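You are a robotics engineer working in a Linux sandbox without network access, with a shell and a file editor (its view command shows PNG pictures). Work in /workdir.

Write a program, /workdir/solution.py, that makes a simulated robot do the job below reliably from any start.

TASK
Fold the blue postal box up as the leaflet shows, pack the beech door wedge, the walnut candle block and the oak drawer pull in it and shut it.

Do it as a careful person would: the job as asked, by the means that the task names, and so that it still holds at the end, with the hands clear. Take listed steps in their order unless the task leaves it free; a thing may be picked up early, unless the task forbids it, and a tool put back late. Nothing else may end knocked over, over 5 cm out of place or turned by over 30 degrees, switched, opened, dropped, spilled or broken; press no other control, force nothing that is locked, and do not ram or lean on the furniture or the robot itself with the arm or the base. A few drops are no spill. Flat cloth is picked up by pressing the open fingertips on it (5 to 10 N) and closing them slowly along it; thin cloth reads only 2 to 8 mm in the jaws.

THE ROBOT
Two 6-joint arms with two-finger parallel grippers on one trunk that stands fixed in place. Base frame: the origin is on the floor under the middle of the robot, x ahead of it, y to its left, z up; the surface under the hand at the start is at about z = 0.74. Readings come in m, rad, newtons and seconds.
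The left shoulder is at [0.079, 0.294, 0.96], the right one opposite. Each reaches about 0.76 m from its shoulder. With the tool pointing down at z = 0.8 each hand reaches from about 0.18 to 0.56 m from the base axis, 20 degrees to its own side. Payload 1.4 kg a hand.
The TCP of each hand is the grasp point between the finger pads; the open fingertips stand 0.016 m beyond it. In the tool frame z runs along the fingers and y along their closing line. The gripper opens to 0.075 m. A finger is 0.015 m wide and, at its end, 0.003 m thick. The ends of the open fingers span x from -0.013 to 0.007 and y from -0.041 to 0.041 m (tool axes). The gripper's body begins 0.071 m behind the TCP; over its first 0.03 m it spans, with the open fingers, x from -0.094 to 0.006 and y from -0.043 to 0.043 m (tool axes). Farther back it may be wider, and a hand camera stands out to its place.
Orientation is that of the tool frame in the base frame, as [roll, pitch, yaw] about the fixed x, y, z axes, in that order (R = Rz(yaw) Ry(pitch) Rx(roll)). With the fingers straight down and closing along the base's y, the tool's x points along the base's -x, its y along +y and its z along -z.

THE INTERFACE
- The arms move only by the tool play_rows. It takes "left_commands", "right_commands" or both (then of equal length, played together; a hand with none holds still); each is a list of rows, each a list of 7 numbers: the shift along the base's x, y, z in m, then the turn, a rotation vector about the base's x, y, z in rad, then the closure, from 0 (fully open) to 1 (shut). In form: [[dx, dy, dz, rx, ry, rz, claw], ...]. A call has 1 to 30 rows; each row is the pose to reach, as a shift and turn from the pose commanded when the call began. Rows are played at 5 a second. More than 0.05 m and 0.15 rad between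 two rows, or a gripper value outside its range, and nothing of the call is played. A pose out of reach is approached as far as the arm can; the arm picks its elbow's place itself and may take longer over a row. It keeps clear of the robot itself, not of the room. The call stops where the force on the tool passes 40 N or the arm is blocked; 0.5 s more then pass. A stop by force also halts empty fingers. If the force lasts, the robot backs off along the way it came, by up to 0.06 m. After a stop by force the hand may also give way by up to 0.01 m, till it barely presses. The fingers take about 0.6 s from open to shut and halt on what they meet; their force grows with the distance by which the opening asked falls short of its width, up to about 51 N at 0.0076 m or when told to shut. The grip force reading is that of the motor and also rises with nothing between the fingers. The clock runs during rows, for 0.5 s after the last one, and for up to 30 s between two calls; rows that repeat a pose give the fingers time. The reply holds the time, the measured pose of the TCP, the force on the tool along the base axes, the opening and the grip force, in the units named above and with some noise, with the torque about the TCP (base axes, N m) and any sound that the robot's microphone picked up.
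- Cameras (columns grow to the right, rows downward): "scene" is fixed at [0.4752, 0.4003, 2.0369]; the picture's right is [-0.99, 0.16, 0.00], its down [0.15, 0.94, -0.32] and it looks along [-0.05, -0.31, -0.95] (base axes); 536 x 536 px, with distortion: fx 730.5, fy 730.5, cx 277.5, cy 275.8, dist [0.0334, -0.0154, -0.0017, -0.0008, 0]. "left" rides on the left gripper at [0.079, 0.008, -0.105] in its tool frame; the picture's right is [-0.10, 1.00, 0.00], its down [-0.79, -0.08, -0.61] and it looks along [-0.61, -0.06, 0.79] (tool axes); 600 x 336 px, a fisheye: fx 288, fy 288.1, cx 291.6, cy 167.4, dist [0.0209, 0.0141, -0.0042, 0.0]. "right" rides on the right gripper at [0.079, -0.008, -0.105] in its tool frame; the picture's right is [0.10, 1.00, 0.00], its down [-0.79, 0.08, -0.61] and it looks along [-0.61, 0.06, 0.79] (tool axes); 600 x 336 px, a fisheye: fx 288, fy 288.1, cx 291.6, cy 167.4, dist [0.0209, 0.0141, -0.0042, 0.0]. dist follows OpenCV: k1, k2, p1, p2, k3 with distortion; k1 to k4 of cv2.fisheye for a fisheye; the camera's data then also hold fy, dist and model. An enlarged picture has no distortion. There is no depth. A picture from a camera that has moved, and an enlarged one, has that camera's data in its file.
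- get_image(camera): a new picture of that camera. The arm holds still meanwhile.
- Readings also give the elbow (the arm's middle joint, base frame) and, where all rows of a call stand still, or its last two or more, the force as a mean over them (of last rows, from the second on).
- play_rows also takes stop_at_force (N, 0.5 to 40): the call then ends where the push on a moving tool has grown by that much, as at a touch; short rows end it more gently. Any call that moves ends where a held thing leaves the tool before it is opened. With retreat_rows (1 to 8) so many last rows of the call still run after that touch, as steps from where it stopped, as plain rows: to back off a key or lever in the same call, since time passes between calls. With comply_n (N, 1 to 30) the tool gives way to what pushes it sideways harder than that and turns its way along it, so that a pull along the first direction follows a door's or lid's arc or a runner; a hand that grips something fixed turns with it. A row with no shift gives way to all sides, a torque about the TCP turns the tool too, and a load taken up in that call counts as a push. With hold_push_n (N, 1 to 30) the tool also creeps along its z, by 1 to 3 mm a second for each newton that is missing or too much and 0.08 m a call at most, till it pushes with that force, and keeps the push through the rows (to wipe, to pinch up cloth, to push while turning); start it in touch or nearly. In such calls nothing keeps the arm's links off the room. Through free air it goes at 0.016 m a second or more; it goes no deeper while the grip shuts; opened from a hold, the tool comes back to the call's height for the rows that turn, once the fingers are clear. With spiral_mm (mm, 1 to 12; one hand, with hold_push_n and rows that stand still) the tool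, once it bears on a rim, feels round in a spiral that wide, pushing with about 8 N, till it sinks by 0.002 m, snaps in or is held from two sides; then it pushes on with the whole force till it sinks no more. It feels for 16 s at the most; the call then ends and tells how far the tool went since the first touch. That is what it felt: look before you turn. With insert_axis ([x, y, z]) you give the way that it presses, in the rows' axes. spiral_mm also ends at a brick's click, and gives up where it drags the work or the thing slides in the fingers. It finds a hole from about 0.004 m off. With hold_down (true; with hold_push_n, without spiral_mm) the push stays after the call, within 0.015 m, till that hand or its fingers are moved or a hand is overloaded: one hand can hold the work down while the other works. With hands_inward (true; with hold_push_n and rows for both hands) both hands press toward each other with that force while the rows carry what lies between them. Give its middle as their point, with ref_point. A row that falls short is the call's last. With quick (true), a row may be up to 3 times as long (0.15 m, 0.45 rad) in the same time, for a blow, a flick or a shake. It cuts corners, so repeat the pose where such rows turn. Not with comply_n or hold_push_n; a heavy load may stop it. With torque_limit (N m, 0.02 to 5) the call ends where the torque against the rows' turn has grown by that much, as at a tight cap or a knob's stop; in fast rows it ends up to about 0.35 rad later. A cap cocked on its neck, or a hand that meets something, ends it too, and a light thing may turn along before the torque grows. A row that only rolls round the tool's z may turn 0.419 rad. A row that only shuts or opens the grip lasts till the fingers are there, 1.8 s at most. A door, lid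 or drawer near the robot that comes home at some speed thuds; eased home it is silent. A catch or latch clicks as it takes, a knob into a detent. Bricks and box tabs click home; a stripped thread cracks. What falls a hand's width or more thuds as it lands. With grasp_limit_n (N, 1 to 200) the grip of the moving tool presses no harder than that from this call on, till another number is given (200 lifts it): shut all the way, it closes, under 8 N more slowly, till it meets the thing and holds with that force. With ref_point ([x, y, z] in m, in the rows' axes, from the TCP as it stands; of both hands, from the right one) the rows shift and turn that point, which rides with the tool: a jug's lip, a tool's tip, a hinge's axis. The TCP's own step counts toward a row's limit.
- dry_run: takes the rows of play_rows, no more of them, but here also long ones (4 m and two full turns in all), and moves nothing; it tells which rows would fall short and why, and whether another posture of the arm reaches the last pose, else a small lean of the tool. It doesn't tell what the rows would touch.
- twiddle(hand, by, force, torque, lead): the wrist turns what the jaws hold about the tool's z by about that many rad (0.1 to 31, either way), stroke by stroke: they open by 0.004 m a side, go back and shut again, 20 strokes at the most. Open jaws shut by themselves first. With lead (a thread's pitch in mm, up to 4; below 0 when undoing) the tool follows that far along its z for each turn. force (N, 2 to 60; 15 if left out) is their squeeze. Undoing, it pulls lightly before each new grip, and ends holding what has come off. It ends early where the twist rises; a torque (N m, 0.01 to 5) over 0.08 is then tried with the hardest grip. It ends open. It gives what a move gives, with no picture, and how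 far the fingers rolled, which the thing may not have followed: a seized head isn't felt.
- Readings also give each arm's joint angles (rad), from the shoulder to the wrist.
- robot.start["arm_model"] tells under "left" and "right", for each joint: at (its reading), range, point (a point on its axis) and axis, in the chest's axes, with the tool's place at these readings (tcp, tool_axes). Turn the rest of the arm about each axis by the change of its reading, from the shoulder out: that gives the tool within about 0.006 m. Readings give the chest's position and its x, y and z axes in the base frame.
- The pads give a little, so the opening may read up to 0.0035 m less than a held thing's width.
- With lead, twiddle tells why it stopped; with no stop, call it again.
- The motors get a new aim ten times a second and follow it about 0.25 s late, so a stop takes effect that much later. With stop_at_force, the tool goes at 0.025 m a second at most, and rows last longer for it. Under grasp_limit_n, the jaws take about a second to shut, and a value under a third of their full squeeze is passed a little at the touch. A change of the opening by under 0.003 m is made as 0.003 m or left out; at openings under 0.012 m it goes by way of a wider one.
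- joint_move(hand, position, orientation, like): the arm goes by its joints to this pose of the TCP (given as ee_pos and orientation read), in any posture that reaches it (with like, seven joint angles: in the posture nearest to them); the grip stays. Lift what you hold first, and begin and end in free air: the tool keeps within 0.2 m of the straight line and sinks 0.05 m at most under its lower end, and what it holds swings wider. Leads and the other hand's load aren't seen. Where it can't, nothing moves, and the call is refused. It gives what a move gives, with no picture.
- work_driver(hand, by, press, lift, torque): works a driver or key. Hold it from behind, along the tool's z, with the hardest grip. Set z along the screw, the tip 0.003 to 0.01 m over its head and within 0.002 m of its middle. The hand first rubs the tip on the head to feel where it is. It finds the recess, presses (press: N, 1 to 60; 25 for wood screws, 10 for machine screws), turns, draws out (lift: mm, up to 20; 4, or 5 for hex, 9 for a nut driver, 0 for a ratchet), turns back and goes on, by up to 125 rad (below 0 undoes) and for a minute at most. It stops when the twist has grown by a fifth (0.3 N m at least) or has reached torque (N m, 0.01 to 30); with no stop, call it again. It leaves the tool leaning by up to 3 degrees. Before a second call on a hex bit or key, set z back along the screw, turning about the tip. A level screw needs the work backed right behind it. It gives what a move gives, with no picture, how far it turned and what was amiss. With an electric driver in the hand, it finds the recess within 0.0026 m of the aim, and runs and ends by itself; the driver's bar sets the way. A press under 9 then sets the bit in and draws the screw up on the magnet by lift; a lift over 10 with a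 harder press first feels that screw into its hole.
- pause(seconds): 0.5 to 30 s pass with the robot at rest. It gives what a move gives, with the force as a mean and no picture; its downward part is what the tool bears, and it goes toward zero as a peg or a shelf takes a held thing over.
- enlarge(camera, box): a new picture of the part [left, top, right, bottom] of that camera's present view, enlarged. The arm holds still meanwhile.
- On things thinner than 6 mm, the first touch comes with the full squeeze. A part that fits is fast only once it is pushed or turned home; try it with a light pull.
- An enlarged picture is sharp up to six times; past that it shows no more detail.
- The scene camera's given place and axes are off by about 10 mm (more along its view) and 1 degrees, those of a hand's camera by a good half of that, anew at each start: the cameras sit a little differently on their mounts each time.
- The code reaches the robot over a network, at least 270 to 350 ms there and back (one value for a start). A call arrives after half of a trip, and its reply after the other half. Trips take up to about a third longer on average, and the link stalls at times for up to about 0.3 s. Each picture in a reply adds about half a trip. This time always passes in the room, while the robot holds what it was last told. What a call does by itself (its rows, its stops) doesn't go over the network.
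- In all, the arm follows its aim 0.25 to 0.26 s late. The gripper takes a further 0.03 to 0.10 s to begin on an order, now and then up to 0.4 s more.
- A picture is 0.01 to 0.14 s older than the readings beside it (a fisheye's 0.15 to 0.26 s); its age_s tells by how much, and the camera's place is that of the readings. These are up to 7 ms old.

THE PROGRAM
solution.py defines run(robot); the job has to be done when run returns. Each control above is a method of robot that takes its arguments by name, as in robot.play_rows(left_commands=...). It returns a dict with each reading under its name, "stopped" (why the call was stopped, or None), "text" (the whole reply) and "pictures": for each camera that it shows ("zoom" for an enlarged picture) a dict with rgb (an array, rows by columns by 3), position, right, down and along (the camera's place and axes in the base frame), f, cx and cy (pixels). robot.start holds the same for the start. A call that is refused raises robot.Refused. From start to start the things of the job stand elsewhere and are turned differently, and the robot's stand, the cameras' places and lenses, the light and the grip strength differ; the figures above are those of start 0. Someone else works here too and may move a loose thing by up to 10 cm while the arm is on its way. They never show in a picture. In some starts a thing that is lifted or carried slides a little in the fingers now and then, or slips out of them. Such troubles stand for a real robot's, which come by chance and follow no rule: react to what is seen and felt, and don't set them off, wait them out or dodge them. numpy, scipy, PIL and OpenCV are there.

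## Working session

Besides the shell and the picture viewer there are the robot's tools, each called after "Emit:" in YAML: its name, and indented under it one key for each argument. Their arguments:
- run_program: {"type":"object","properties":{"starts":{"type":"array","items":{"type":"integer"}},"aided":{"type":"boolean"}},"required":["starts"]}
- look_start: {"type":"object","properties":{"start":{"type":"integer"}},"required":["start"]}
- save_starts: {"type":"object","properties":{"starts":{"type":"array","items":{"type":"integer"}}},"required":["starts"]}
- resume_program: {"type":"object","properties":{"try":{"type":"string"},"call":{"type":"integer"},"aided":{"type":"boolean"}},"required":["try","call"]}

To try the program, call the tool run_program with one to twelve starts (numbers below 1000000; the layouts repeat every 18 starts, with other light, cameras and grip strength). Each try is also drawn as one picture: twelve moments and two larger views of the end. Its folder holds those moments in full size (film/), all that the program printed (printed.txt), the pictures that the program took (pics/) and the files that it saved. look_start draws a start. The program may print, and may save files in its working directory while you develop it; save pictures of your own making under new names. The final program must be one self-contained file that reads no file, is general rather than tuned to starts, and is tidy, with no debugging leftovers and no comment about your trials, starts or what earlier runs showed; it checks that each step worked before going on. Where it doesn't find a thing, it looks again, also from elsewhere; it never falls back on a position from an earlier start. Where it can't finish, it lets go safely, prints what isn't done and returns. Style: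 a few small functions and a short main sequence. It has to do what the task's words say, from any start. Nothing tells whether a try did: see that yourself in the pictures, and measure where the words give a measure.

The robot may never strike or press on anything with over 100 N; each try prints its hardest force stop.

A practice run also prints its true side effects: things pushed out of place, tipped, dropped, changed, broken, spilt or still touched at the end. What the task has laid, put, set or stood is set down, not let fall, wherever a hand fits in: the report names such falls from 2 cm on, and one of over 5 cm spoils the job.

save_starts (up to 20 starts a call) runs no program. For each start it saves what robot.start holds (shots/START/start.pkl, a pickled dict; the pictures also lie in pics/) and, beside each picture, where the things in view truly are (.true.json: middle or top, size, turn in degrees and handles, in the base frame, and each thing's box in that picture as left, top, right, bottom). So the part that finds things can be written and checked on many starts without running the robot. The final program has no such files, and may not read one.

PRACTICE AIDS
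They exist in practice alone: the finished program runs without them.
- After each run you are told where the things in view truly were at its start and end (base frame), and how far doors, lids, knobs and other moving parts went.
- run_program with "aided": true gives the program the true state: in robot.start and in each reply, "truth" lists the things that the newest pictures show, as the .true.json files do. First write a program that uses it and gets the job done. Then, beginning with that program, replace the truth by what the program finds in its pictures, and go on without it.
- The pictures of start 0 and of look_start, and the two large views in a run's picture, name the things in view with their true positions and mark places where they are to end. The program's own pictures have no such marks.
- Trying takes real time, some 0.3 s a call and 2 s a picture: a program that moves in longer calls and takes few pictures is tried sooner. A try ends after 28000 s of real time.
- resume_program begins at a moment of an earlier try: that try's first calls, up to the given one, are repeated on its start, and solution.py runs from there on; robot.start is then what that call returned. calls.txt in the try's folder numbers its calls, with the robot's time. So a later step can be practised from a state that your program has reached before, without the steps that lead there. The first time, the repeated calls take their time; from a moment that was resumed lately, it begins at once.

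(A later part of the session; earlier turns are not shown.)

```bash
cd /workdir; cat src/a_base.py src/b_arm.py src/c_cam.py src/d_box.py
```

```text
from collections import namedtuple
from contextlib import suppress
from copy import copy
from functools import partial
from itertools import dropwhile, product

import cv2
import numpy as np
from scipy.ndimage import map_coordinates
from scipy.optimize import least_squares
from scipy.spatial.transform import Rotation

TABLE = 0.74
CARD = 0.003
TIP = 0.018                      # where the fingertips touch, beyond the TCP
JAW = 0.075
X, Y, Z = np.eye(3)
rad = np.radians


class Failed(Exception):
    """A step of the job can't be done."""


# ---------------------------------------------------------------- poses

def turn(vector):
    return Rotation.from_rotvec(vector).as_matrix()


def turn_of(R):
    return Rotation.from_matrix(R).as_rotvec()


def about(axis, angle):
    """Rotations about the x, y or z axis (0, 1, 2) by an array of angles."""
    i, j = (axis + 1) % 3, (axis + 2) % 3
    R = np.zeros(np.shape(angle) + (3, 3))
    R[..., axis, axis] = 1
    R[..., i, i] = R[..., j, j] = np.cos(angle)
    R[..., j, i] = np.sin(angle)
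    R[..., i, j] = -R[..., j, i]
    return R


def pose(R=np.eye(3), p=np.zeros(3)):
    R, p = np.asarray(R, float), np.asarray(p, float)
    T = np.zeros(np.broadcast_shapes(R.shape[:-2], p.shape[:-1]) + (4, 4))
    T[..., :3, :3], T[..., :3, 3], T[..., 3, 3] = R, p, 1
    return T


def small_pose(x):
    return pose(turn(x[3:6]), x[:3])


def flat_pose(x, y, yaw):
    return pose(about(2, yaw), np.stack([x, y, TABLE + 0 * x], -1))


def raised(T, height):
    return pose(p=height * Z) @ T


def backed(T, by):
    return T @ pose(p=-by * Z)


def apply(T, points):
    return np.asarray(points) @ np.swapaxes(T[..., :3, :3], -1, -2) + (T[..., None, :3, 3] if T.ndim > 2 else T[:3, 3])


def unit(v):
    return v / np.linalg.norm(v, axis=-1, keepdims=True)


def heading(angle):
    return np.stack([np.cos(angle), np.sin(angle), 0 * angle], -1)


def azimuth(v):
    return np.arctan2(v[..., 1], v[..., 0])


def wrap(angle):
    return (angle + np.pi) % (2 * np.pi) - np.pi


def upright(yaw):
    """Fingers down, with the camera's side of the hand toward the heading yaw."""
    return about(2, yaw) @ np.diag([1.0, -1.0, -1.0])


def leaning(yaw, toward, lean):
    """As upright, with the hand's top leant toward a heading."""
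    return about(2, toward) @ about(1, lean) @ upright(yaw - toward)


def wrench(push, R=np.eye(3)):
    """A force followed by a torque (none, if only a force is given), turned by R."""
    push = np.asarray(push, float)
    return np.concatenate([push[..., :3] @ R.T, push[..., 3:] @ R.T if push.shape[-1] > 3 else 0 * push], -1)


inv = np.linalg.inv


# ---------------------------------------------------------------- arms

JOINTS = [0, 1, 3, 4, 5, 6]
# Spread of an arm's unknowns: joint zeros, foot pose, camera pose, play and sag.
ARM_SPREAD = np.array([[.02, .03, .03, .04, .04, .04], [.007] * 3 + [.012] * 3,
                       [.005, .005, .01] + [.008] * 3, [.002] * 6, [1e-6, .01, .01, .01, .01, 1e-6]])
PLAY = -0.002
# In rad: each joint's friction, its growth with the load (N m), and the sag with that load.
FRICTION = np.array([[8.2, 8, 6, 11.5, 12, 12.7], [0, 2.1, 2.3, 4, 13, 0], [0, -0.4, -0.6, 0, 0, 0]]) / 1e3
STIFFNESS = np.array([80.0, 80, 80, 10, 10, 10])    # of the joints, N m / rad


class Arm:
    """One arm: its kinematics, their measured errors, and the friction of its joints."""
    load = np.zeros((0, 4))      # balls that fill what the hand carries

    def __init__(self, start, side):
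        model = start["arm_model"][side]
        point, axes = np.array(model["point"])[JOINTS], np.array(model["tool_axes"])
        self.side, self.sign = side, np.sign(model["axis"][0][2])
        self.range = np.array(model["range"])[JOINTS]
        self.q = np.array(model["at"])[JOINTS]
        self.foot = np.r_[point[0, :2], point[1, 2]] + start["chest position"]
        wrist = point[5] + axes[2] * (axes[2] @ (point[4] - point[5]))
        self.links = np.linalg.norm([np.r_[(point[1] - point[0])[:2], 0], point[2] - point[1],
                                     point[3] - point[2], wrist - point[3]], axis=1)
        self.crook = self.q[1] + self.q[2] - np.arccos(unit(point[3] - point[2])[2])
        self.reach = axes @ (model["tcp"] - wrist) + TIP * Z
        seen = camera_pose(start["pictures"][side])
        self.mount = inv(self.read(self.q)) @ seen
        self.error = np.zeros((5, 6))
        self.aim, self.goal = self.q.copy(), self.q.copy()
        self.way = np.zeros(6)
        self.claw, self.width, self.force, self.push = 0.0, JAW, np.zeros(3), np.zeros(6)

    def skeleton(self, q):
        """Shoulder, elbow, forearm's end and wrist, and the tool's axes, for joint angles q."""
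        swing = about(2, self.sign * q[..., 0])
        pitch = np.cumsum(q[..., 1:4], -1)
        angles = np.concatenate([np.full_like(q[..., :1], np.pi / 2), pitch - [0, self.crook, 0]], -1)
        bones = np.stack([np.sin(angles), 0 * angles, np.cos(angles)], -1) * self.links[:, None]
        R = (swing @ about(1, pitch[..., 2]) @ about(0, self.sign * (q[..., 4] - np.pi / 2))
             @ about(2, self.sign * q[..., 5]))
        return np.cumsum(bones, -2) @ np.swapaxes(swing, -1, -2) + self.foot, R

    def read(self, q):
        """The fingertips' pose as the motors have it."""
        points, R = self.skeleton(q)
        return pose(R, points[..., 3, :] + R @ self.reach)

    def bend(self, q, way, error):
        """How far the joints truly stand from their readings."""
        pitch = np.cumsum(q[..., 1:4], -1) - [0, self.crook, 0]
        lever = np.sin(pitch)
        load = np.stack([0 * q[..., 0], lever[..., 0] + lever[..., 1], lever[..., 1], lever[..., 2],
                         (q[..., 4] - np.pi / 2) * np.cos(pitch[..., 2]), 0 * q[..., 0]], -1)
        return error[0] + (error[3] + PLAY) * way + error[4] * load

    def footing(self, error):
        return pose(p=self.foot) @ small_pose(error[1]) @ pose(p=-self.foot)

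    def tip(self, q=None, way=None, error=None):
        """The fingertips' true pose."""
        q, way = (self.q, self.way) if q is None else (q, 0 if way is None else way)
        error = self.error if error is None else error
        return self.footing(error) @ self.read(q + self.bend(q, way, error))

    def camera(self):
        return self.tip() @ self.mount @ small_pose(self.error[2])

    def solve(self, T):
        """Joint readings for true fingertip poses, and how far inside their ranges they stay."""
        T = inv(self.footing(self.error)) @ T
        wrist = T[..., :3, 3] - T[..., :3, :3] @ self.reach - self.foot
        swing = azimuth(wrist)
        M = about(2, -swing) @ T[..., :3, :3]
        pitch = np.arctan2(M[..., 0, 2], M[..., 2, 2]) % (2 * np.pi)
        out, upper, fore, last = self.links
        r = np.hypot(wrist[..., 0], wrist[..., 1]) - out - last * np.sin(pitch)
        h = wrist[..., 2] - last * np.cos(pitch)
        cosine = (r * r + h * h - upper ** 2 - fore ** 2) / (2 * upper * fore)
        elbow = np.arccos(np.clip(cosine, -1, 1))
        shoulder = np.arctan2(r, h) - np.arctan2(fore * np.sin(elbow), upper + fore * np.cos(elbow))
        q = np.stack([self.sign * swing, shoulder, elbow + self.crook, pitch - shoulder - elbow - self.crook,
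                      np.pi / 2 - self.sign * np.arcsin(np.clip(M[..., 1, 2], -1, 1)),
                      self.sign * np.arctan2(M[..., 1, 0], M[..., 1, 1])], -1)
        q = q - self.bend(q - self.error[0], 0, self.error)
        return q, self.margin(q) - 5 * np.maximum(cosine - 1, 0)

    def margin(self, q):
        """How far joint angles stay inside their ranges, and from a stretched elbow."""
        inside = np.minimum(q - self.range[:, 0], self.range[:, 1] - q).min(-1)
        return np.minimum(inside, q[..., 2] - self.crook - 0.3)

    def strain(self, q, push):
        """How far the aims must lie beyond the joints for the fingertips to give a force and a torque."""
        T, nudged = self.read(q)[..., None, :, :], self.read(q[..., None, :] + 1e-5 * np.eye(6))
        spin = (nudged[..., :3, :3] @ np.swapaxes(T[..., :3, :3], -1, -2))[..., [2, 0, 1], [1, 2, 0]]
        levers = np.concatenate([nudged[..., :3, 3] - T[..., :3, 3], spin], -1) / 1e-5
        return (levers * wrench(push)[..., None, :]).sum(-1) / STIFFNESS

    def lag(self, q, way):
        """How far the joints stay behind their aims: their friction grows with the weight they bear."""
        points, R = self.skeleton(q)
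        out = heading(self.sign * q[0])
        shoulder, elbow, fore, wrist = points @ out
        hand = wrist + 0.07 * R[:, 2] @ out
        forearm = 9.8 * (hand - elbow) + 7.8 * (fore - elbow)
        load = np.array([0, forearm + 29.4 * (elbow - shoulder), forearm, 9.8 * (hand - fore),
                         0.7 * R[:, 2] @ np.cross(Z, out), 0])
        return way * (FRICTION[0] + FRICTION[1] * np.abs(load)) + FRICTION[2] * load

    def aims(self, path):
        """Motor aims that make the joints follow a path in spite of their friction."""
        at, aims = self.goal, []
        for q in path:
            moved = np.abs(q - at) > 0.0015
            self.way = np.where(moved, np.sign(q - at), self.way)
            at = np.where(moved, q, at)
            aims.append(q + self.lag(q, self.way) - (self.error[3] + PLAY) * self.way)
        return np.array(aims)

    def nudged(self, q):
        """Aims for a small correction of an arm that stands free."""
        short = q - (self.error[3] + PLAY) * self.way - self.q
        way = np.where(np.abs(short) > 0.0025, np.sign(short), 0)
        back = self.q + 0.5 * short + 0.9 * self.lag(q, way)
        aim = np.where(way == 0, self.aim, np.where(way == self.way, self.aim + 0.9 * short, back))
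        self.way = np.where(way == 0, self.way, way)
        return aim

    def rows(self, aims, claws):
        tcp = self.read(np.vstack([self.aim, aims])) @ pose(p=-TIP * Z)
        turns = turn_of(tcp[1:, :3, :3] @ tcp[0, :3, :3].T)
        return np.c_[tcp[1:, :3, 3] - tcp[0, :3, 3], turns, claws].tolist()

    def rest(self):
        """After a stop the motors aim at where the joints are."""
        self.aim, self.goal, self.push = self.q.copy(), self.q.copy(), np.zeros(6)

    def take(self, reply):
        if self.side + "_joint angles" in reply:
            self.q = np.array(reply[self.side + "_joint angles"])[JOINTS]
            self.width = reply[self.side + "_grip_width"]
            self.force = np.array(reply[self.side + "_force"])


# ---------------------------------------------------------------- cameras

def camera_pose(picture):
    axes = np.array([picture["right"], picture["down"], picture["along"]]).T
    return pose(Rotation.from_matrix(axes).as_matrix(), picture["position"])


def project(picture, T, points):
    """Pixels of points for the picture's camera standing at T."""
    p = (points - T[:3, 3]) @ T[:3, :3]
    k, model = picture.get("dist"), picture.get("model")
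    x, y = p[..., 0] / np.maximum(p[..., 2], 1e-3), p[..., 1] / np.maximum(p[..., 2], 1e-3)
    if model == "fisheye":
        r = np.hypot(p[..., 0], p[..., 1]) + 1e-12
        t = np.minimum(np.arctan2(r, p[..., 2]), 1.6)
        s = t * np.polyval([k[3], k[2], k[1], k[0], 1], t * t) / r
        x, y = p[..., 0] * s, p[..., 1] * s
    elif k is not None:
        r2 = np.minimum(x * x + y * y, 1.0)
        s = np.polyval([k[4], k[1], k[0], 1], r2)
        x, y = (x * s + 2 * k[2] * x * y + k[3] * (r2 + 2 * x * x),
                y * s + k[2] * (r2 + 2 * y * y) + 2 * k[3] * x * y)
    return np.stack([picture["f"] * x + picture["cx"], picture.get("fy", picture["f"]) * y + picture["cy"]], -1)


def sample(image, pixels):
    return map_coordinates(image, [pixels[..., 1], pixels[..., 0]], order=1, cval=np.nan)


def ramp(values, low, high):
    return np.clip((values - low) / (high - low), 0, 1)


def blurred(image, by):
    return cv2.GaussianBlur(image, (0, 0), by)


class View:
    """A picture's colours, the true pose of its camera, and the doubt of that pose (m, rad)."""

    def __init__(self, picture, T, doubt=(0.002, 0.005)):
        self.picture, self.T, self.doubt = picture, T, doubt
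        r, g, b = self.colours = cv2.split(blurred(picture["rgb"].astype(np.float32), 0.7))
        self.blue, self.hue = b - r, (b - r) / (b + r + 30)
        self.card = ramp(self.hue, 0.13, 0.22) - ramp(self.hue, -0.03, -0.1)      # 1 on blue, -1 on wood, 0 on grey
        self.yellow, self.brown = (g - b) / (g + b + 200), 100 * (r - g) / (g + 30) ** 2

    def read(self, image, points):
        return sample(image, project(self.picture, self.T, points))

    def grain(self, points):
        """The size of a pixel at some points."""
        return np.linalg.norm(points - self.T[:3, 3], axis=-1) / self.picture["f"]

    def across(self, points, along, outward):
        """The way out over edges, square to them and to the line of sight."""
        across = unit(np.cross(points - self.T[:3, 3], along))
        return across * np.sign((across * outward).sum(-1, keepdims=True))


# ---------------------------------------------------------------- the box

def mirrored(half):
    return half + [(-u, v) for u, v in half[::-1]]


def box_panels():
    """Name: (parent, a point of the crease, outward direction, outline), flat, from the floor's middle.

    u runs across the blank and v toward the lid; the figures are in mm."""
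    panels = {
        "floor": (None, (0, 0), (0, 1), mirrored([(86.5, -81.5), (86.5, 81.5)])),
        "front": ("floor", (0, -81.5), (0, -1), mirrored([(88, -132.3), (88, -81.5)])),
        "rim": ("front", (0, -132.3), (0, -1), mirrored([(84, -139.2), (84, -132.3)])),
        "inner": ("rim", (0, -139.2), (0, -1), mirrored([(80.9, -188.3), (83.7, -139.2)])),
        "back": ("floor", (0, 81.5), (0, 1), mirrored([(86.4, 81.5), (86.4, 132.5)])),
        "lid": ("back", (0, 132.5), (0, 1), mirrored([(82.5, 132.5), (82.5, 285.3)])),
        "flap": ("lid", (0, 285.3), (0, 1), mirrored([(77, 285.3), (65.5, 327.5)]))}
    ear = [(89.8, 78.5), (135.6, 78.5), (135.6, 118), (125.9, 137.3), (89.8, 137.3)]
    wing = [(82, 138.4), (89.5, 139.7), (98.5, 145.6), (106.5, 154), (116, 168.6), (124.6, 185.6),
            (124.6, 261.7), (82, 278)]
    for s, tag in ((1, "+"), (-1, "-")):
        wall = [(86.5, -78.5), (137.4, -78.5), (137.4, 78.5), (86.5, 78.5)]
        panels["side" + tag] = ("floor", (86.5 * s, 0), (s, 0), [(u * s, v) for u, v in wall][::s])
        panels["wing" + tag] = ("lid", (82 * s, 0), (s, 0), [(u * s, v) for u, v in wing][::s])
        for e, end in ((1, "back ear"), (-1, "front ear")):
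            panels[end + tag] = ("side" + tag, (0, 78.5 * e), (0, e), [(u * s, v * e) for u, v in ear][::s * e])
    return {name: (parent, np.r_[np.array(at) / 1e3, CARD / 2], np.r_[out, 0.0], np.array(outline) / 1e3)
            for name, (parent, at, out, outline) in panels.items()}


PANELS = box_panels()


class Box:
    """Where the box stands and how far each crease is folded."""

    def __init__(self, T, angles=None):
        self.T, self.angles = T, dict.fromkeys(PANELS, 0.0) | (angles or {})

    def frame(self, name):
        """Takes points of the flat blank's panel to where they are now."""
        parent, at, out, _ = PANELS[name]
        if parent is None:
            return self.T
        R = turn(np.cross(out, Z) * self.angles[name])
        return self.frame(parent) @ pose(R, at - R @ at)

    def frames(self):
        return np.array([self.frame(name) for name in PANELS])

    def folded(self, angles):
        return Box(self.T, self.angles | angles)

    def crease(self, name):
        """The frame of a panel's crease in that of the box: x leads on into the unfolded panel, z to the inside."""
        parent, at, out, _ = PANELS[name]
        return inv(self.T) @ self.frame(parent) @ pose(np.c_[out, np.cross(Z, out), Z], at)

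    def corners(self, names=PANELS):
        """Of these panels, in the box's frame."""
        local = Box(np.eye(4), self.angles)
        return np.vstack([apply(local.frame(n), np.c_[PANELS[n][3], 0 * PANELS[n][3][:, 0]]) for n in names])

    def blocks(self, names=PANELS):
        """Blocks round those of these panels that don't lie on the table."""
        blocks = [(self.frame(n), np.r_[PANELS[n][3].min(0), 0], np.r_[PANELS[n][3].max(0), CARD]) for n in names]
        return [(T, low, high) for T, low, high in blocks if T[2, 2] < 0.99 or T[2, 3] > TABLE + 0.01]


def depth(name):
    """How far a panel reaches from its crease."""
    _, at, out, outline = PANELS[name]
    return ((outline - at[:2]) @ out[:2]).max()


def family(name):
    """A panel and all that hang on it."""
    return [name] + [n for child, panel in PANELS.items() if panel[0] == name for n in family(child)]


def edge_points(name, step=0.005):
    """Points round a flat panel, the outward direction at each, and whether the card is cut there."""
    outline, found = np.pad(PANELS[name][3], ((0, 0), (0, 1))), []
    creases = [panel[1:3] for other, panel in PANELS.items() if panel[0] and name in (other, panel[0])]
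    for a, b in zip(outline, np.roll(outline, -1, 0)):
        count, along = int((np.linalg.norm(b - a) - 0.001) / step), unit(b - a)
        cut = not any(abs((a - at) @ out) + abs((b - at) @ out) < 0.002 for at, out in creases)
        for p in (a + b) / 2 + np.outer(np.arange(count) - (count - 1) / 2, along * step):
            if not (p[1] < -0.188 and 0.028 < abs(p[0]) < 0.067):       # the tabs stand out here
                found.append(np.r_[p, np.cross(along, Z), cut])
    return np.array(found)


def bounds(name):
    """The half planes whose common part is a flat panel."""
    outline = PANELS[name][3]
    normals = unit(np.roll(outline, -1, 0) - outline)[:, ::-1] * [1, -1]
    return np.resize(np.c_[normals, (normals * outline).sum(1)], (8, 3))


NAMES = list(PANELS)
EDGES = np.vstack([edge_points(name) for name in NAMES])
OWNERS = np.concatenate([[k] * len(edge_points(name)) for k, name in enumerate(NAMES)])
BOUNDS = np.array([bounds(name) for name in NAMES])
MOVES = np.array([[name in family(crease) for crease in NAMES[1:]] for name in NAMES])
```

```bash
cd /workdir; cat src/f_move.py src/g_shape.py src/h_plan.py
```

```text
# ---------------------------------------------------------------- moving

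def between(A, B, fractions):
    s = np.asarray(fractions)[:, None]
    return pose(turn(s * turn_of(B[:3, :3] @ A[:3, :3].T)) @ A[:3, :3], A[:3, 3] + s * (B[:3, 3] - A[:3, 3]))


def timed(poses, speed):
    """Poses a row apart along a way through the given ones (a repeat lasts a row), and their places among those."""
    lengths = [max(np.linalg.norm(B[:3, 3] - A[:3, 3]) / speed, np.linalg.norm(turn_of(B[:3, :3] @ A[:3, :3].T))
                   / min(0.55, 8 * speed), 0.2 * np.allclose(A, B), 1e-6) for A, B in zip(poses, poses[1:])]
    marks = np.r_[0, np.cumsum(lengths)]
    steps = np.r_[np.ones(int(np.ceil(marks[-1] * 5 - 0.4))), 0.4]
    times = np.cumsum(steps) / steps.sum() * marks[-1]
    places = np.interp(times, marks, np.arange(len(poses)))
    legs = np.minimum(places.astype(int), len(lengths) - 1)
    return np.array([between(poses[k], poses[k + 1], [s - k])[0] for k, s in zip(legs, places)]), places


def resampled(values, places):
    return np.array([np.interp(places, np.arange(len(values)), column) for column in np.transpose(values)]).T


class Hands:
    """Both arms, moved in true coordinates."""

    def __init__(self, robot):
        self.robot = robot
        self.arms = self.left, self.right = Arm(robot.start, "left"), Arm(robot.start, "right")
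        self.clicks, self.astray = 0, set()

    def take(self, reply):
        for arm in self.arms:
            arm.take(reply)
        self.clicks += str(reply.get("heard", "")).count("click")
        return reply

    def play(self, paths, claws=None, pushes=None, **options):
        """Plays joint paths, a row for each entry, for one arm or both."""
        count = max(len(path) for path in paths.values())
        plans = {}
        for arm, path in paths.items():
            index = np.minimum(np.arange(count), len(path) - 1)
            path = np.asarray(path)[index]
            push = np.broadcast_to((pushes or {}).get(arm, 0.0), (index[-1] + 1, 6))[index]
            aims = np.clip(arm.aims(path) + arm.strain(path, push), *(arm.range + [.004, -.004]).T)
            arm.goal, arm.push = path[-1], push[-1]
            plans[arm] = np.c_[aims, np.broadcast_to((claws or {}).get(arm, arm.claw), index[-1] + 1)[index].clip(0, 1)]
        return self.send(plans, **options)

    def send(self, plans, **options):
        plans = spaced(plans)
        for first in range(0, len(next(iter(plans.values()))), 30):
            part = {arm: plan[first:first + 30] for arm, plan in plans.items()}
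            rows = {arm.side + "_commands": arm.rows(plan[:, :6], plan[:, 6]) for arm, plan in part.items()}
            reply = self.take(self.robot.play_rows(**rows, **options))
            for arm, plan in part.items():
                arm.aim, arm.claw = plan[-1, :6], plan[-1, 6]
            if reply["stopped"] or "out of reach" in reply["text"]:
                self.astray = set(self.arms)
            if reply["stopped"]:
                for arm in self.arms:
                    arm.rest()
                break
        return reply

    def line(self, arm, poses, speed=0.12, width=None, push=np.zeros(3), rest=1, hold=0, **options):
        """Takes the fingertips along straight lines through poses, with an opening and a push at each.

        With hold, the other hand presses down that hard, and against the push."""
        steps, places = timed([arm.tip(arm.goal), *poses], speed)
        path, margin = arm.solve(steps)
        if margin[-1] < -0.02:
            raise Failed("a hand can't reach")
        claw = arm.claw if width is None else 1 - np.asarray(width) / JAW
        extras = np.c_[np.broadcast_to(claw, len(poses)), np.broadcast_to(wrench(push), (len(poses), 6))]
        extras = resampled(np.vstack([np.r_[arm.claw, arm.push], extras]), places)
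        index = np.minimum(np.arange(len(path) + rest), len(path) - 1)
        paths, pushes = {arm: path[index]}, {arm: extras[index, 1:]}
        if hold:
            other = self.other(arm)
            paths[other], pushes[other] = other.goal + 0 * paths[arm], wrench(pushes[arm][:, :3] * [-0.6, -0.6, 0] - hold * Z)
        return self.play(paths, {arm: extras[index, 0]}, pushes, **options)

    def together(self, ends):
        """Takes both hands at once along short lines, each to a pose with an opening and a push."""
        shares = np.array([0.2, 0.4, 0.6, 0.8, 1, 1])
        return self.play({arm: arm.solve(between(arm.tip(arm.goal), T, shares))[0] for arm, (T, _, _) in ends.items()},
                         {arm: 1 - width / JAW for arm, (_, width, _) in ends.items()},
                         {arm: arm.push + np.outer(shares, push - arm.push) for arm, (_, _, push) in ends.items()})

    def grip(self, arm, width, **options):
        """Opens or shuts the fingers of a hand that stands still."""
        return self.send({arm: np.tile(np.r_[arm.aim, 1 - np.clip(width / JAW, 0, 1)], (2, 1))}, **options)

    def withdraw(self, arm, by):
        """Takes a hand back from what it touches."""
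        T = arm.tip()
        self.line(arm, [T, raised(T, 0.005), backed(raised(T, 0.005), by)], 0.1)

    def swing(self, ways, widths=None):
        """Takes arms through free air by their joints, together, through the given joint angles."""
        ways = {arm: np.vstack([arm.goal, way]) for arm, way in ways.items()}
        fine = np.linspace(0, len(next(iter(ways.values()))) - 1, 121)
        seconds = 1e-6
        for arm, way in ways.items():
            T = arm.read(resampled(way, fine))
            seconds = np.maximum(seconds, np.maximum(
                np.linalg.norm(np.diff(T[:, :3, 3], axis=0), axis=1) / 0.2,
                np.linalg.norm(turn_of(T[1:, :3, :3] @ np.swapaxes(T[:-1, :3, :3], 1, 2)), axis=1) / 0.65))
        steps = np.r_[0.6, np.ones(int(seconds.sum() * 5)), 0.5, 0.2, 0]
        places = np.interp(np.cumsum(steps) / steps.sum() * seconds.sum(), np.r_[0, np.cumsum(seconds)], fine)
        reply = self.play({arm: resampled(way, places) for arm, way in ways.items()},
                          {arm: 1 - width / JAW for arm, width in (widths or {}).items()})
        if reply["stopped"] and "left the tool" not in reply["stopped"]:
            raise Failed("an arm was stopped on its way")
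        for arm in ways:
            self.restate(arm)

    def restate(self, arm):
        """After a stop, tells a hand in free air its aim outright, as the rows only count on from the last one."""
        if arm in self.astray:
            T = arm.read(arm.aim) @ pose(p=-TIP * Z)
            self.take(self.robot.joint_move(hand=arm.side, position=T[:3, 3].tolist(), like=np.insert(arm.aim, 2, 0).tolist(),
                                            orientation=Rotation.from_matrix(T[:3, :3]).as_euler("xyz").tolist()))
            self.astray.remove(arm)

    def other(self, arm):
        return self.left if arm is self.right else self.right

    def settle(self, arm, T, within=0.001, tries=3):
        """Corrects the hand's place in free air till it is within so much of the pose."""
        for _ in range(tries):
            if np.linalg.norm(arm.tip()[:3, 3] - T[:3, 3]) < within:
                break
            self.send({arm: np.tile(np.r_[arm.nudged(arm.solve(T)[0]), arm.claw], (2, 1))})

    def wait(self, seconds):
        self.take(self.robot.pause(seconds=seconds))

    def picture(self, camera):
        return self.take(self.robot.get_image(camera=camera))["pictures"][camera]

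    def enlarged(self, box):
        return self.take(self.robot.enlarge(camera="scene", box=[int(edge) for edge in box]))["pictures"]["zoom"]


def spaced(plans):
    """Puts rows in between wherever a step would be too long for the robot."""
    plans = {arm: np.vstack([np.r_[arm.aim, arm.claw], plan]) for arm, plan in plans.items()}
    need = 0
    for arm, plan in plans.items():
        T = arm.read(plan[:, :6]) @ pose(p=-TIP * Z)
        need = np.maximum.reduce([need + 0 * plan[1:, 0], np.linalg.norm(np.diff(T[:, :3, 3], axis=0), axis=1) / 0.047,
                                  np.linalg.norm(turn_of(T[1:, :3, :3] @ np.swapaxes(T[:-1, :3, :3], 1, 2)), axis=1) / 0.144])
    at = np.concatenate([k + np.arange(1, n + 1) / n for k, n in enumerate(need.astype(int) + 1)])
    return {arm: resampled(plan, at) for arm, plan in plans.items()}


# ---------------------------------------------------------------- clearances

def beads(a, b, r0, r1, n):
    return np.linspace([*a, r0], [*b, r1], n) / 1e3


# Balls (x, y, z, radius) in the fingertips' frame that fill one finger and the rest of a hand.
FINGER = np.vstack([beads((3.5, 1, -2), (2, 4, -28), 2, 4.5, 3), beads((-3.5, 1, -2), (-22, 4, -28), 2, 4.5, 3),
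                    beads((0, 7, -42), (-29, 7, -42), 7.5, 7, 2), beads((-4, 10, -57), (-46, 10, -57), 11, 10, 3),
                    beads((-5, 12, -74), (-85, 12, -76), 12, 11, 4)])
HAND = np.vstack([beads((-7, y, -95), (-79, y, -95), 17, 17, 4) for y in (-28, 0, 28)]
                 + [beads((-44, 0, -124), (-44, 0, -194), 31, 31, 3), beads((-82, 0, -117), (-82, 0, -117), 18, 18, 1),
                    beads((5, 0, -133), (55, 0, -133), 12, 12, 3), beads((85, 0, -130), (85, 0, -130), 21, 21, 1)])
EXTREMES = [3, 11, 14, 19]       # the balls of a hand that stand out farthest
TIPS = 12                        # so many of an arm's balls, the first ones, are meant to touch things
CHEST = (np.eye(4), np.array([-0.16, -0.46, 0.835]), np.array([0.16, 0.46, 0.893]))


def hand_balls(width, T, load=Arm.load):
    """Middles and radii of the balls that fill a hand with its fingertips at T."""
    sides = np.tile([1, -1], len(FINGER))[:, None]
    hand = np.vstack([np.repeat(FINGER, 2, 0) * np.c_[sides ** 2, sides, sides ** 2, sides ** 2], HAND, load])
    spread = np.multiply.outer(width, np.vstack([sides * Y / 2, np.zeros((len(hand) - len(sides), 3))]))
    return apply(T, hand[:, :3] + spread), hand[:, 3]


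def arm_balls(arm, q, width):
    """Middles and radii of the balls that fill an arm, but for its shoulder."""
    q = q + arm.error[0]
    shoulder, elbow, fore, wrist = np.moveaxis(arm.skeleton(q)[0][..., None, :], -3, 0)
    across = heading(arm.sign * q[..., :1] + np.pi / 2)
    up, out = np.cross(unit(fore - elbow), across), np.cross(unit(wrist - fore), across)
    s = np.linspace(0, 1, 6)[:, None]
    links = np.concatenate([shoulder + (elbow - shoulder) * s[3:], elbow + (fore - elbow) * s + 0.058 * (1 - s) * up,
                            (fore + wrist) / 2, wrist + 0.052 * out], -2)
    hand, radii = hand_balls(width, arm.read(q), arm.load)
    middles = np.concatenate([hand, links], -2)
    radii = np.r_[radii, np.array([35, 40, 45, 42, 38, 35, 33, 33, 36, 34, 37]) / 1e3]
    return np.float32(apply(arm.footing(arm.error), middles)), np.float32(radii)


def gaps(balls, blocks):
    """How far each ball stays from the nearest of some blocks (pose, low corner, high corner)."""
    middles, radii = balls
    nearest = np.ones(middles.shape[:-1])
    for T, low, high in blocks:
        beyond = np.abs((middles - apply(T, (low + high) / 2)) @ T[:3, :3]) - (high - low) / 2
        nearest = np.minimum(nearest, np.sqrt((np.maximum(beyond, 0) ** 2).sum(-1)))
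    return nearest - radii


def ball_gap(a, b):
    """How far two sets of balls stay apart."""
    square = (a[0] ** 2).sum(-1)[..., :, None] + (b[0] ** 2).sum(-1)[..., None, :] - 2 * a[0] @ np.swapaxes(b[0], -1, -2)
    return ((np.sqrt(np.abs(square)) - b[1]).min(-1) - a[1]).min(-1)


def over_table(balls):
    return balls[0][..., 2] - balls[1] - TABLE


# ---------------------------------------------------------------- planning

Stroke = namedtuple("Stroke", "poses widths pushes speed")      # of the fingertips, in the box's frame
Work = namedtuple("Work", "strokes holds press cost how")       # the other hand may press at one of the holds
Task = namedtuple("Task", "works moving states enough", defaults=((), 0.006))   # states: angles that moving panels pass
Plan = namedtuple("Plan", "room arm work hold")                 # hold: the other hand's pose in the box's frame
AMPLE = 0.02                                                    # more room than this is no better
HOLD, HOVER = 15.0, 0.06                                        # the holding hand's push, and its height before
HOLD_TURNS = np.array([(yaw, toward, lean) for yaw in rad(np.arange(0, 360, 24)) for lean in rad([12, 30, 45])
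                       for toward in rad(np.arange(0, 360, 30 if lean > 0.3 else 90))])


def stroke(frame, R, points, widths, pushes=(0, 0, 0), speed=0.08, side=np.zeros(3)):
    """The pad of the finger on that side (with none, the middle) goes through points of a frame."""
    points = np.atleast_2d(points)
    widths = np.broadcast_to(widths, len(points))
    aside = R[..., 1] * np.sign(R[..., 1] @ side)[..., None] * widths[:, None] / 2
    return Stroke(frame @ pose(R, points - aside), widths, wrench(pushes, frame[:3, :3]) + np.zeros((len(points), 6)), speed)


def chain(*strokes):
    return Stroke(*(np.concatenate([s[k] for s in strokes]) for k in range(3)), strokes[0].speed)


def arc(radius, angles, along=0.0):
    """Points round a crease, in its frame."""
    angles = np.atleast_1d(angles)
    return np.c_[radius * np.cos(angles), along + 0 * angles, radius * np.sin(angles)]


def corner_drop(R):
    """How far the fingertips' lowest corner lies under their middle."""
    return 0.006 * np.abs(R[..., 2, 0])


def elbow_room(arm, T, width, push, things, panels):
    """The balls of an arm at some poses and at its aims for them, and the room that it has, in m or tens of rad."""
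    q, margin = arm.solve(T)
    aim = q + arm.strain(q, push)
    balls, aimed = arm_balls(arm, q, width), arm_balls(arm, aim, width)
    margin = np.minimum.reduce([margin, arm.margin(aim), 2.25 - q[..., 2]])
    card = np.minimum(gaps(balls, panels), over_table(balls))[..., TIPS:].min(-1)
    give = np.linalg.norm(aimed[0][..., 0, :] - balls[0][..., 0, :], axis=-1)
    room = np.minimum.reduce([(margin - 0.03) / 10, card + 0.004, gaps(balls, things).min(-1) - 0.008,
                              gaps(aimed, [CHEST]).min(-1) - 0.008, (0.135 - give) / 2])
    return q, np.stack([balls[0], aimed[0]]), balls[1], room


def presses(points):
    """All the poses in which shut fingers may press on some points."""
    R = leaning(*HOLD_TURNS.T)
    return pose(R, np.array(points)[:, None] + corner_drop(R)[:, None] * Z).reshape(-1, 4, 4)


def best_hold(arm, box, work, things, table, panels, swept):
    """The best of a work's holds, clear of the balls that the other arm sweeps."""
    down, press = box.T @ work.holds, work.press
    cost = 0.006 * (1 + down[:, 2, 2]) + np.linspace(0, 0.002, len(down))
    able = (arm.solve(down)[1] > 0.1) & (inside(table, down[:, :3, 3]) > 0.005)
    best = -1, None
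    if not able.any():
        return best
    down, cost = down[able], cost[able]
    _, middles, radii, room = elbow_room(arm, np.stack([down, backed(down, HOVER)]), 0, [[box.T[:3, :3] @ press], [0 * Z]], things, panels)
    room = np.minimum(room.min(0), AMPLE) - cost
    for batch in np.array_split(np.argsort(-room), len(room) // 40 + 1):
        if room[batch[0]] <= best[0] + 0.001:
            break
        apart = np.minimum(ball_gap((middles[:, 0, batch], radii), swept).min(0),
                           ball_gap((middles[0, 1, batch], radii), [part[:len(radii)] for part in swept]))
        score = np.minimum(room[batch], apart - 0.02 - cost[batch])
        if score.max() > best[0]:
            best = score.max(), inv(box.T) @ down[batch[score.argmax()]]
    return best


def joined(works):
    """The poses, openings and pushes of each work, as arrays."""
    return [np.array([np.concatenate([s[k] for s in work.strokes]) for work in works]) for k in range(3)]


def backing(table, T, pushes):
    """The room that the table's edge leaves to fingertips that press down hard."""
    return np.where(pushes[..., 2] < -10, (inside(table, T[..., :3, 3]) - 0.015) / 2, 1)


def hopes(arms, places, table, works):
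    """For each place of the box, the most room that the joints, the table and the robot's chest leave to any of the works."""
    poses, widths, pushes = joined(works)
    best = np.full(len(places), -1.0)
    for arm in arms:
        T = places[:, None, None] @ poses
        q, margin = arm.solve(T)
        room = np.minimum((np.minimum(margin, 2.25 - q[..., 2]) - 0.03) / 10, backing(table, T, pushes))
        room = np.minimum(room, gaps((apply(T, HAND[EXTREMES, :3]), HAND[EXTREMES, 3]), [CHEST]).min(-1) - 0.008)
        best = np.maximum(best, (np.minimum(room.min(-1), AMPLE) - [work.cost for work in works]).max(-1))
    return best


def choose(arms, box, things, table, task):
    """The arm and the way of working that leave the most room, with a hold for the other hand if one is asked for."""
    works, standing = task.works, box.blocks(set(PANELS) - set(task.moving))
    if not works:
        return Plan(-1, None, None, None)
    passing = standing + [block for angles in task.states for block in box.folded(angles).blocks(task.moving)]
    poses, widths, pushes = joined(works)
    options = []
    for arm in arms:
        q, middles, radii, room = elbow_room(arm, box.T @ poses, widths, wrench(pushes, box.T[:3, :3]), things, standing)
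        room = np.minimum(room, backing(table, box.T @ poses, pushes)).min(1)
        room = np.minimum(room, AMPLE) - [work.cost for work in works] - (np.abs(np.diff(q, axis=1)).max((1, 2)) > 2)
        options += [(room[k], arm, work, middles[:, k], radii) for k, work in enumerate(works)]
    best = Plan(-1, None, None, None)
    for room, arm, work, middles, radii in sorted(options, key=lambda option: -option[0])[:12]:
        if room <= max(best.room + 0.002, -0.015):
            break
        hold = None
        if work.holds is not None:
            other = arms[1 - arms.index(arm)]
            held, hold = best_hold(other, box, work, things, table, passing, outstanding(middles, radii))
            room = min(room, held - work.cost)
        if room > best.room:
            best = Plan(room, arm, work, hold)
    return best


def outstanding(middles, radii, count=7):
    """The balls of a few of an arm's postures, the first one first, that stand for all of them."""
    middles = middles.reshape(-1, len(radii), 3)
    picked = [0]
    for _ in range(count - 1):
        picked.append(np.abs(middles[:, None] - middles[picked]).max((2, 3)).min(1).argmax())
    return middles[picked].reshape(-1, 3), np.tile(radii, count)


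def standby(arm):
    """Joint angles with the hand out of the way, on its own side."""
    return arm.solve(pose(upright(np.pi + 0.7 * np.sign(arm.foot[1])), [0.25, np.sign(arm.foot[1]) * 0.48, 0.98]))[0]


def route(arms, goals, widths, things, panels, rng):
    """Joint angles for both arms to pass through on the way to their goals, clear of all things and of each other."""
    ends = np.array([[arm.goal for arm in arms], [goals.get(arm, arm.goal) for arm in arms]])
    free = np.array([arm in goals for arm in arms])[:, None]
    away = np.array([standby(arm) for arm in arms])
    best = np.inf, None
    for spread in (0, 0.1, 0.2, 0.3, 0.4, 0.4, 0.6, 0.6):
        count = 60 if spread else 1
        share = np.sort(rng.uniform(-0.3, 1.3, (count, 2, 2, 1)), 1).clip(0, 1) if spread else np.reshape([.3, .6], (1, 2, 1, 1))
        vias = ends[0] + share * (ends[1] - ends[0])
        vias += free * spread * (rng.uniform(0, 2, (count, 1, 2, 1)) ** 2 / 2 * (away - vias)
                                 + rng.normal(size=(count, 1, 2, 6)) * 0.6 - np.array([0, 1, 1, -2, 0, 0]) / 3)
        ways = np.concatenate([np.broadcast_to(ends[:1], (count, 1, 2, 6)), vias, np.broadcast_to(ends[1:], (count, 1, 2, 6))], 1)
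        q = np.concatenate([np.linspace(ways[:, k], ways[:, k + 1], 9, axis=1) for k in range(3)], 1)
        balls = [arm_balls(arm, q[:, :, k], max(arm.width, widths.get(arm, 0))) for k, arm in enumerate(arms)]
        rooms = [ball_gap(*balls) - 0.02]
        for k, arm in enumerate(arms):
            rooms += [gaps(balls[k], things).min(-1) - 0.01, np.minimum(gaps(balls[k], panels), over_table(balls[k])).min(-1),
                      arm.margin(q[:, :, k]) / 5]
        rooms = np.array(rooms)
        lack = (np.minimum(np.minimum(rooms[..., :1], rooms[..., -1:]) - 0.003, 0.015) - rooms).max((0, 2)).clip(0)
        cost = 1000 * lack + (np.abs(np.diff(ways, axis=1)) * [2, 2, 1, 1, 1, 1]).max((2, 3)).sum(1)
        if cost.min() < best[0]:
            best = cost.min(), ways[cost.argmin()], lack[cost.argmin()]
        if best[2] < 0.001:
            break
    log("route", spread, best[0], best[2])
    if best[2] > 0.012:
        raise Failed("no free way for the arms")
    return {arm: best[1][1:, k] for k, arm in enumerate(arms) if arm in goals}
```

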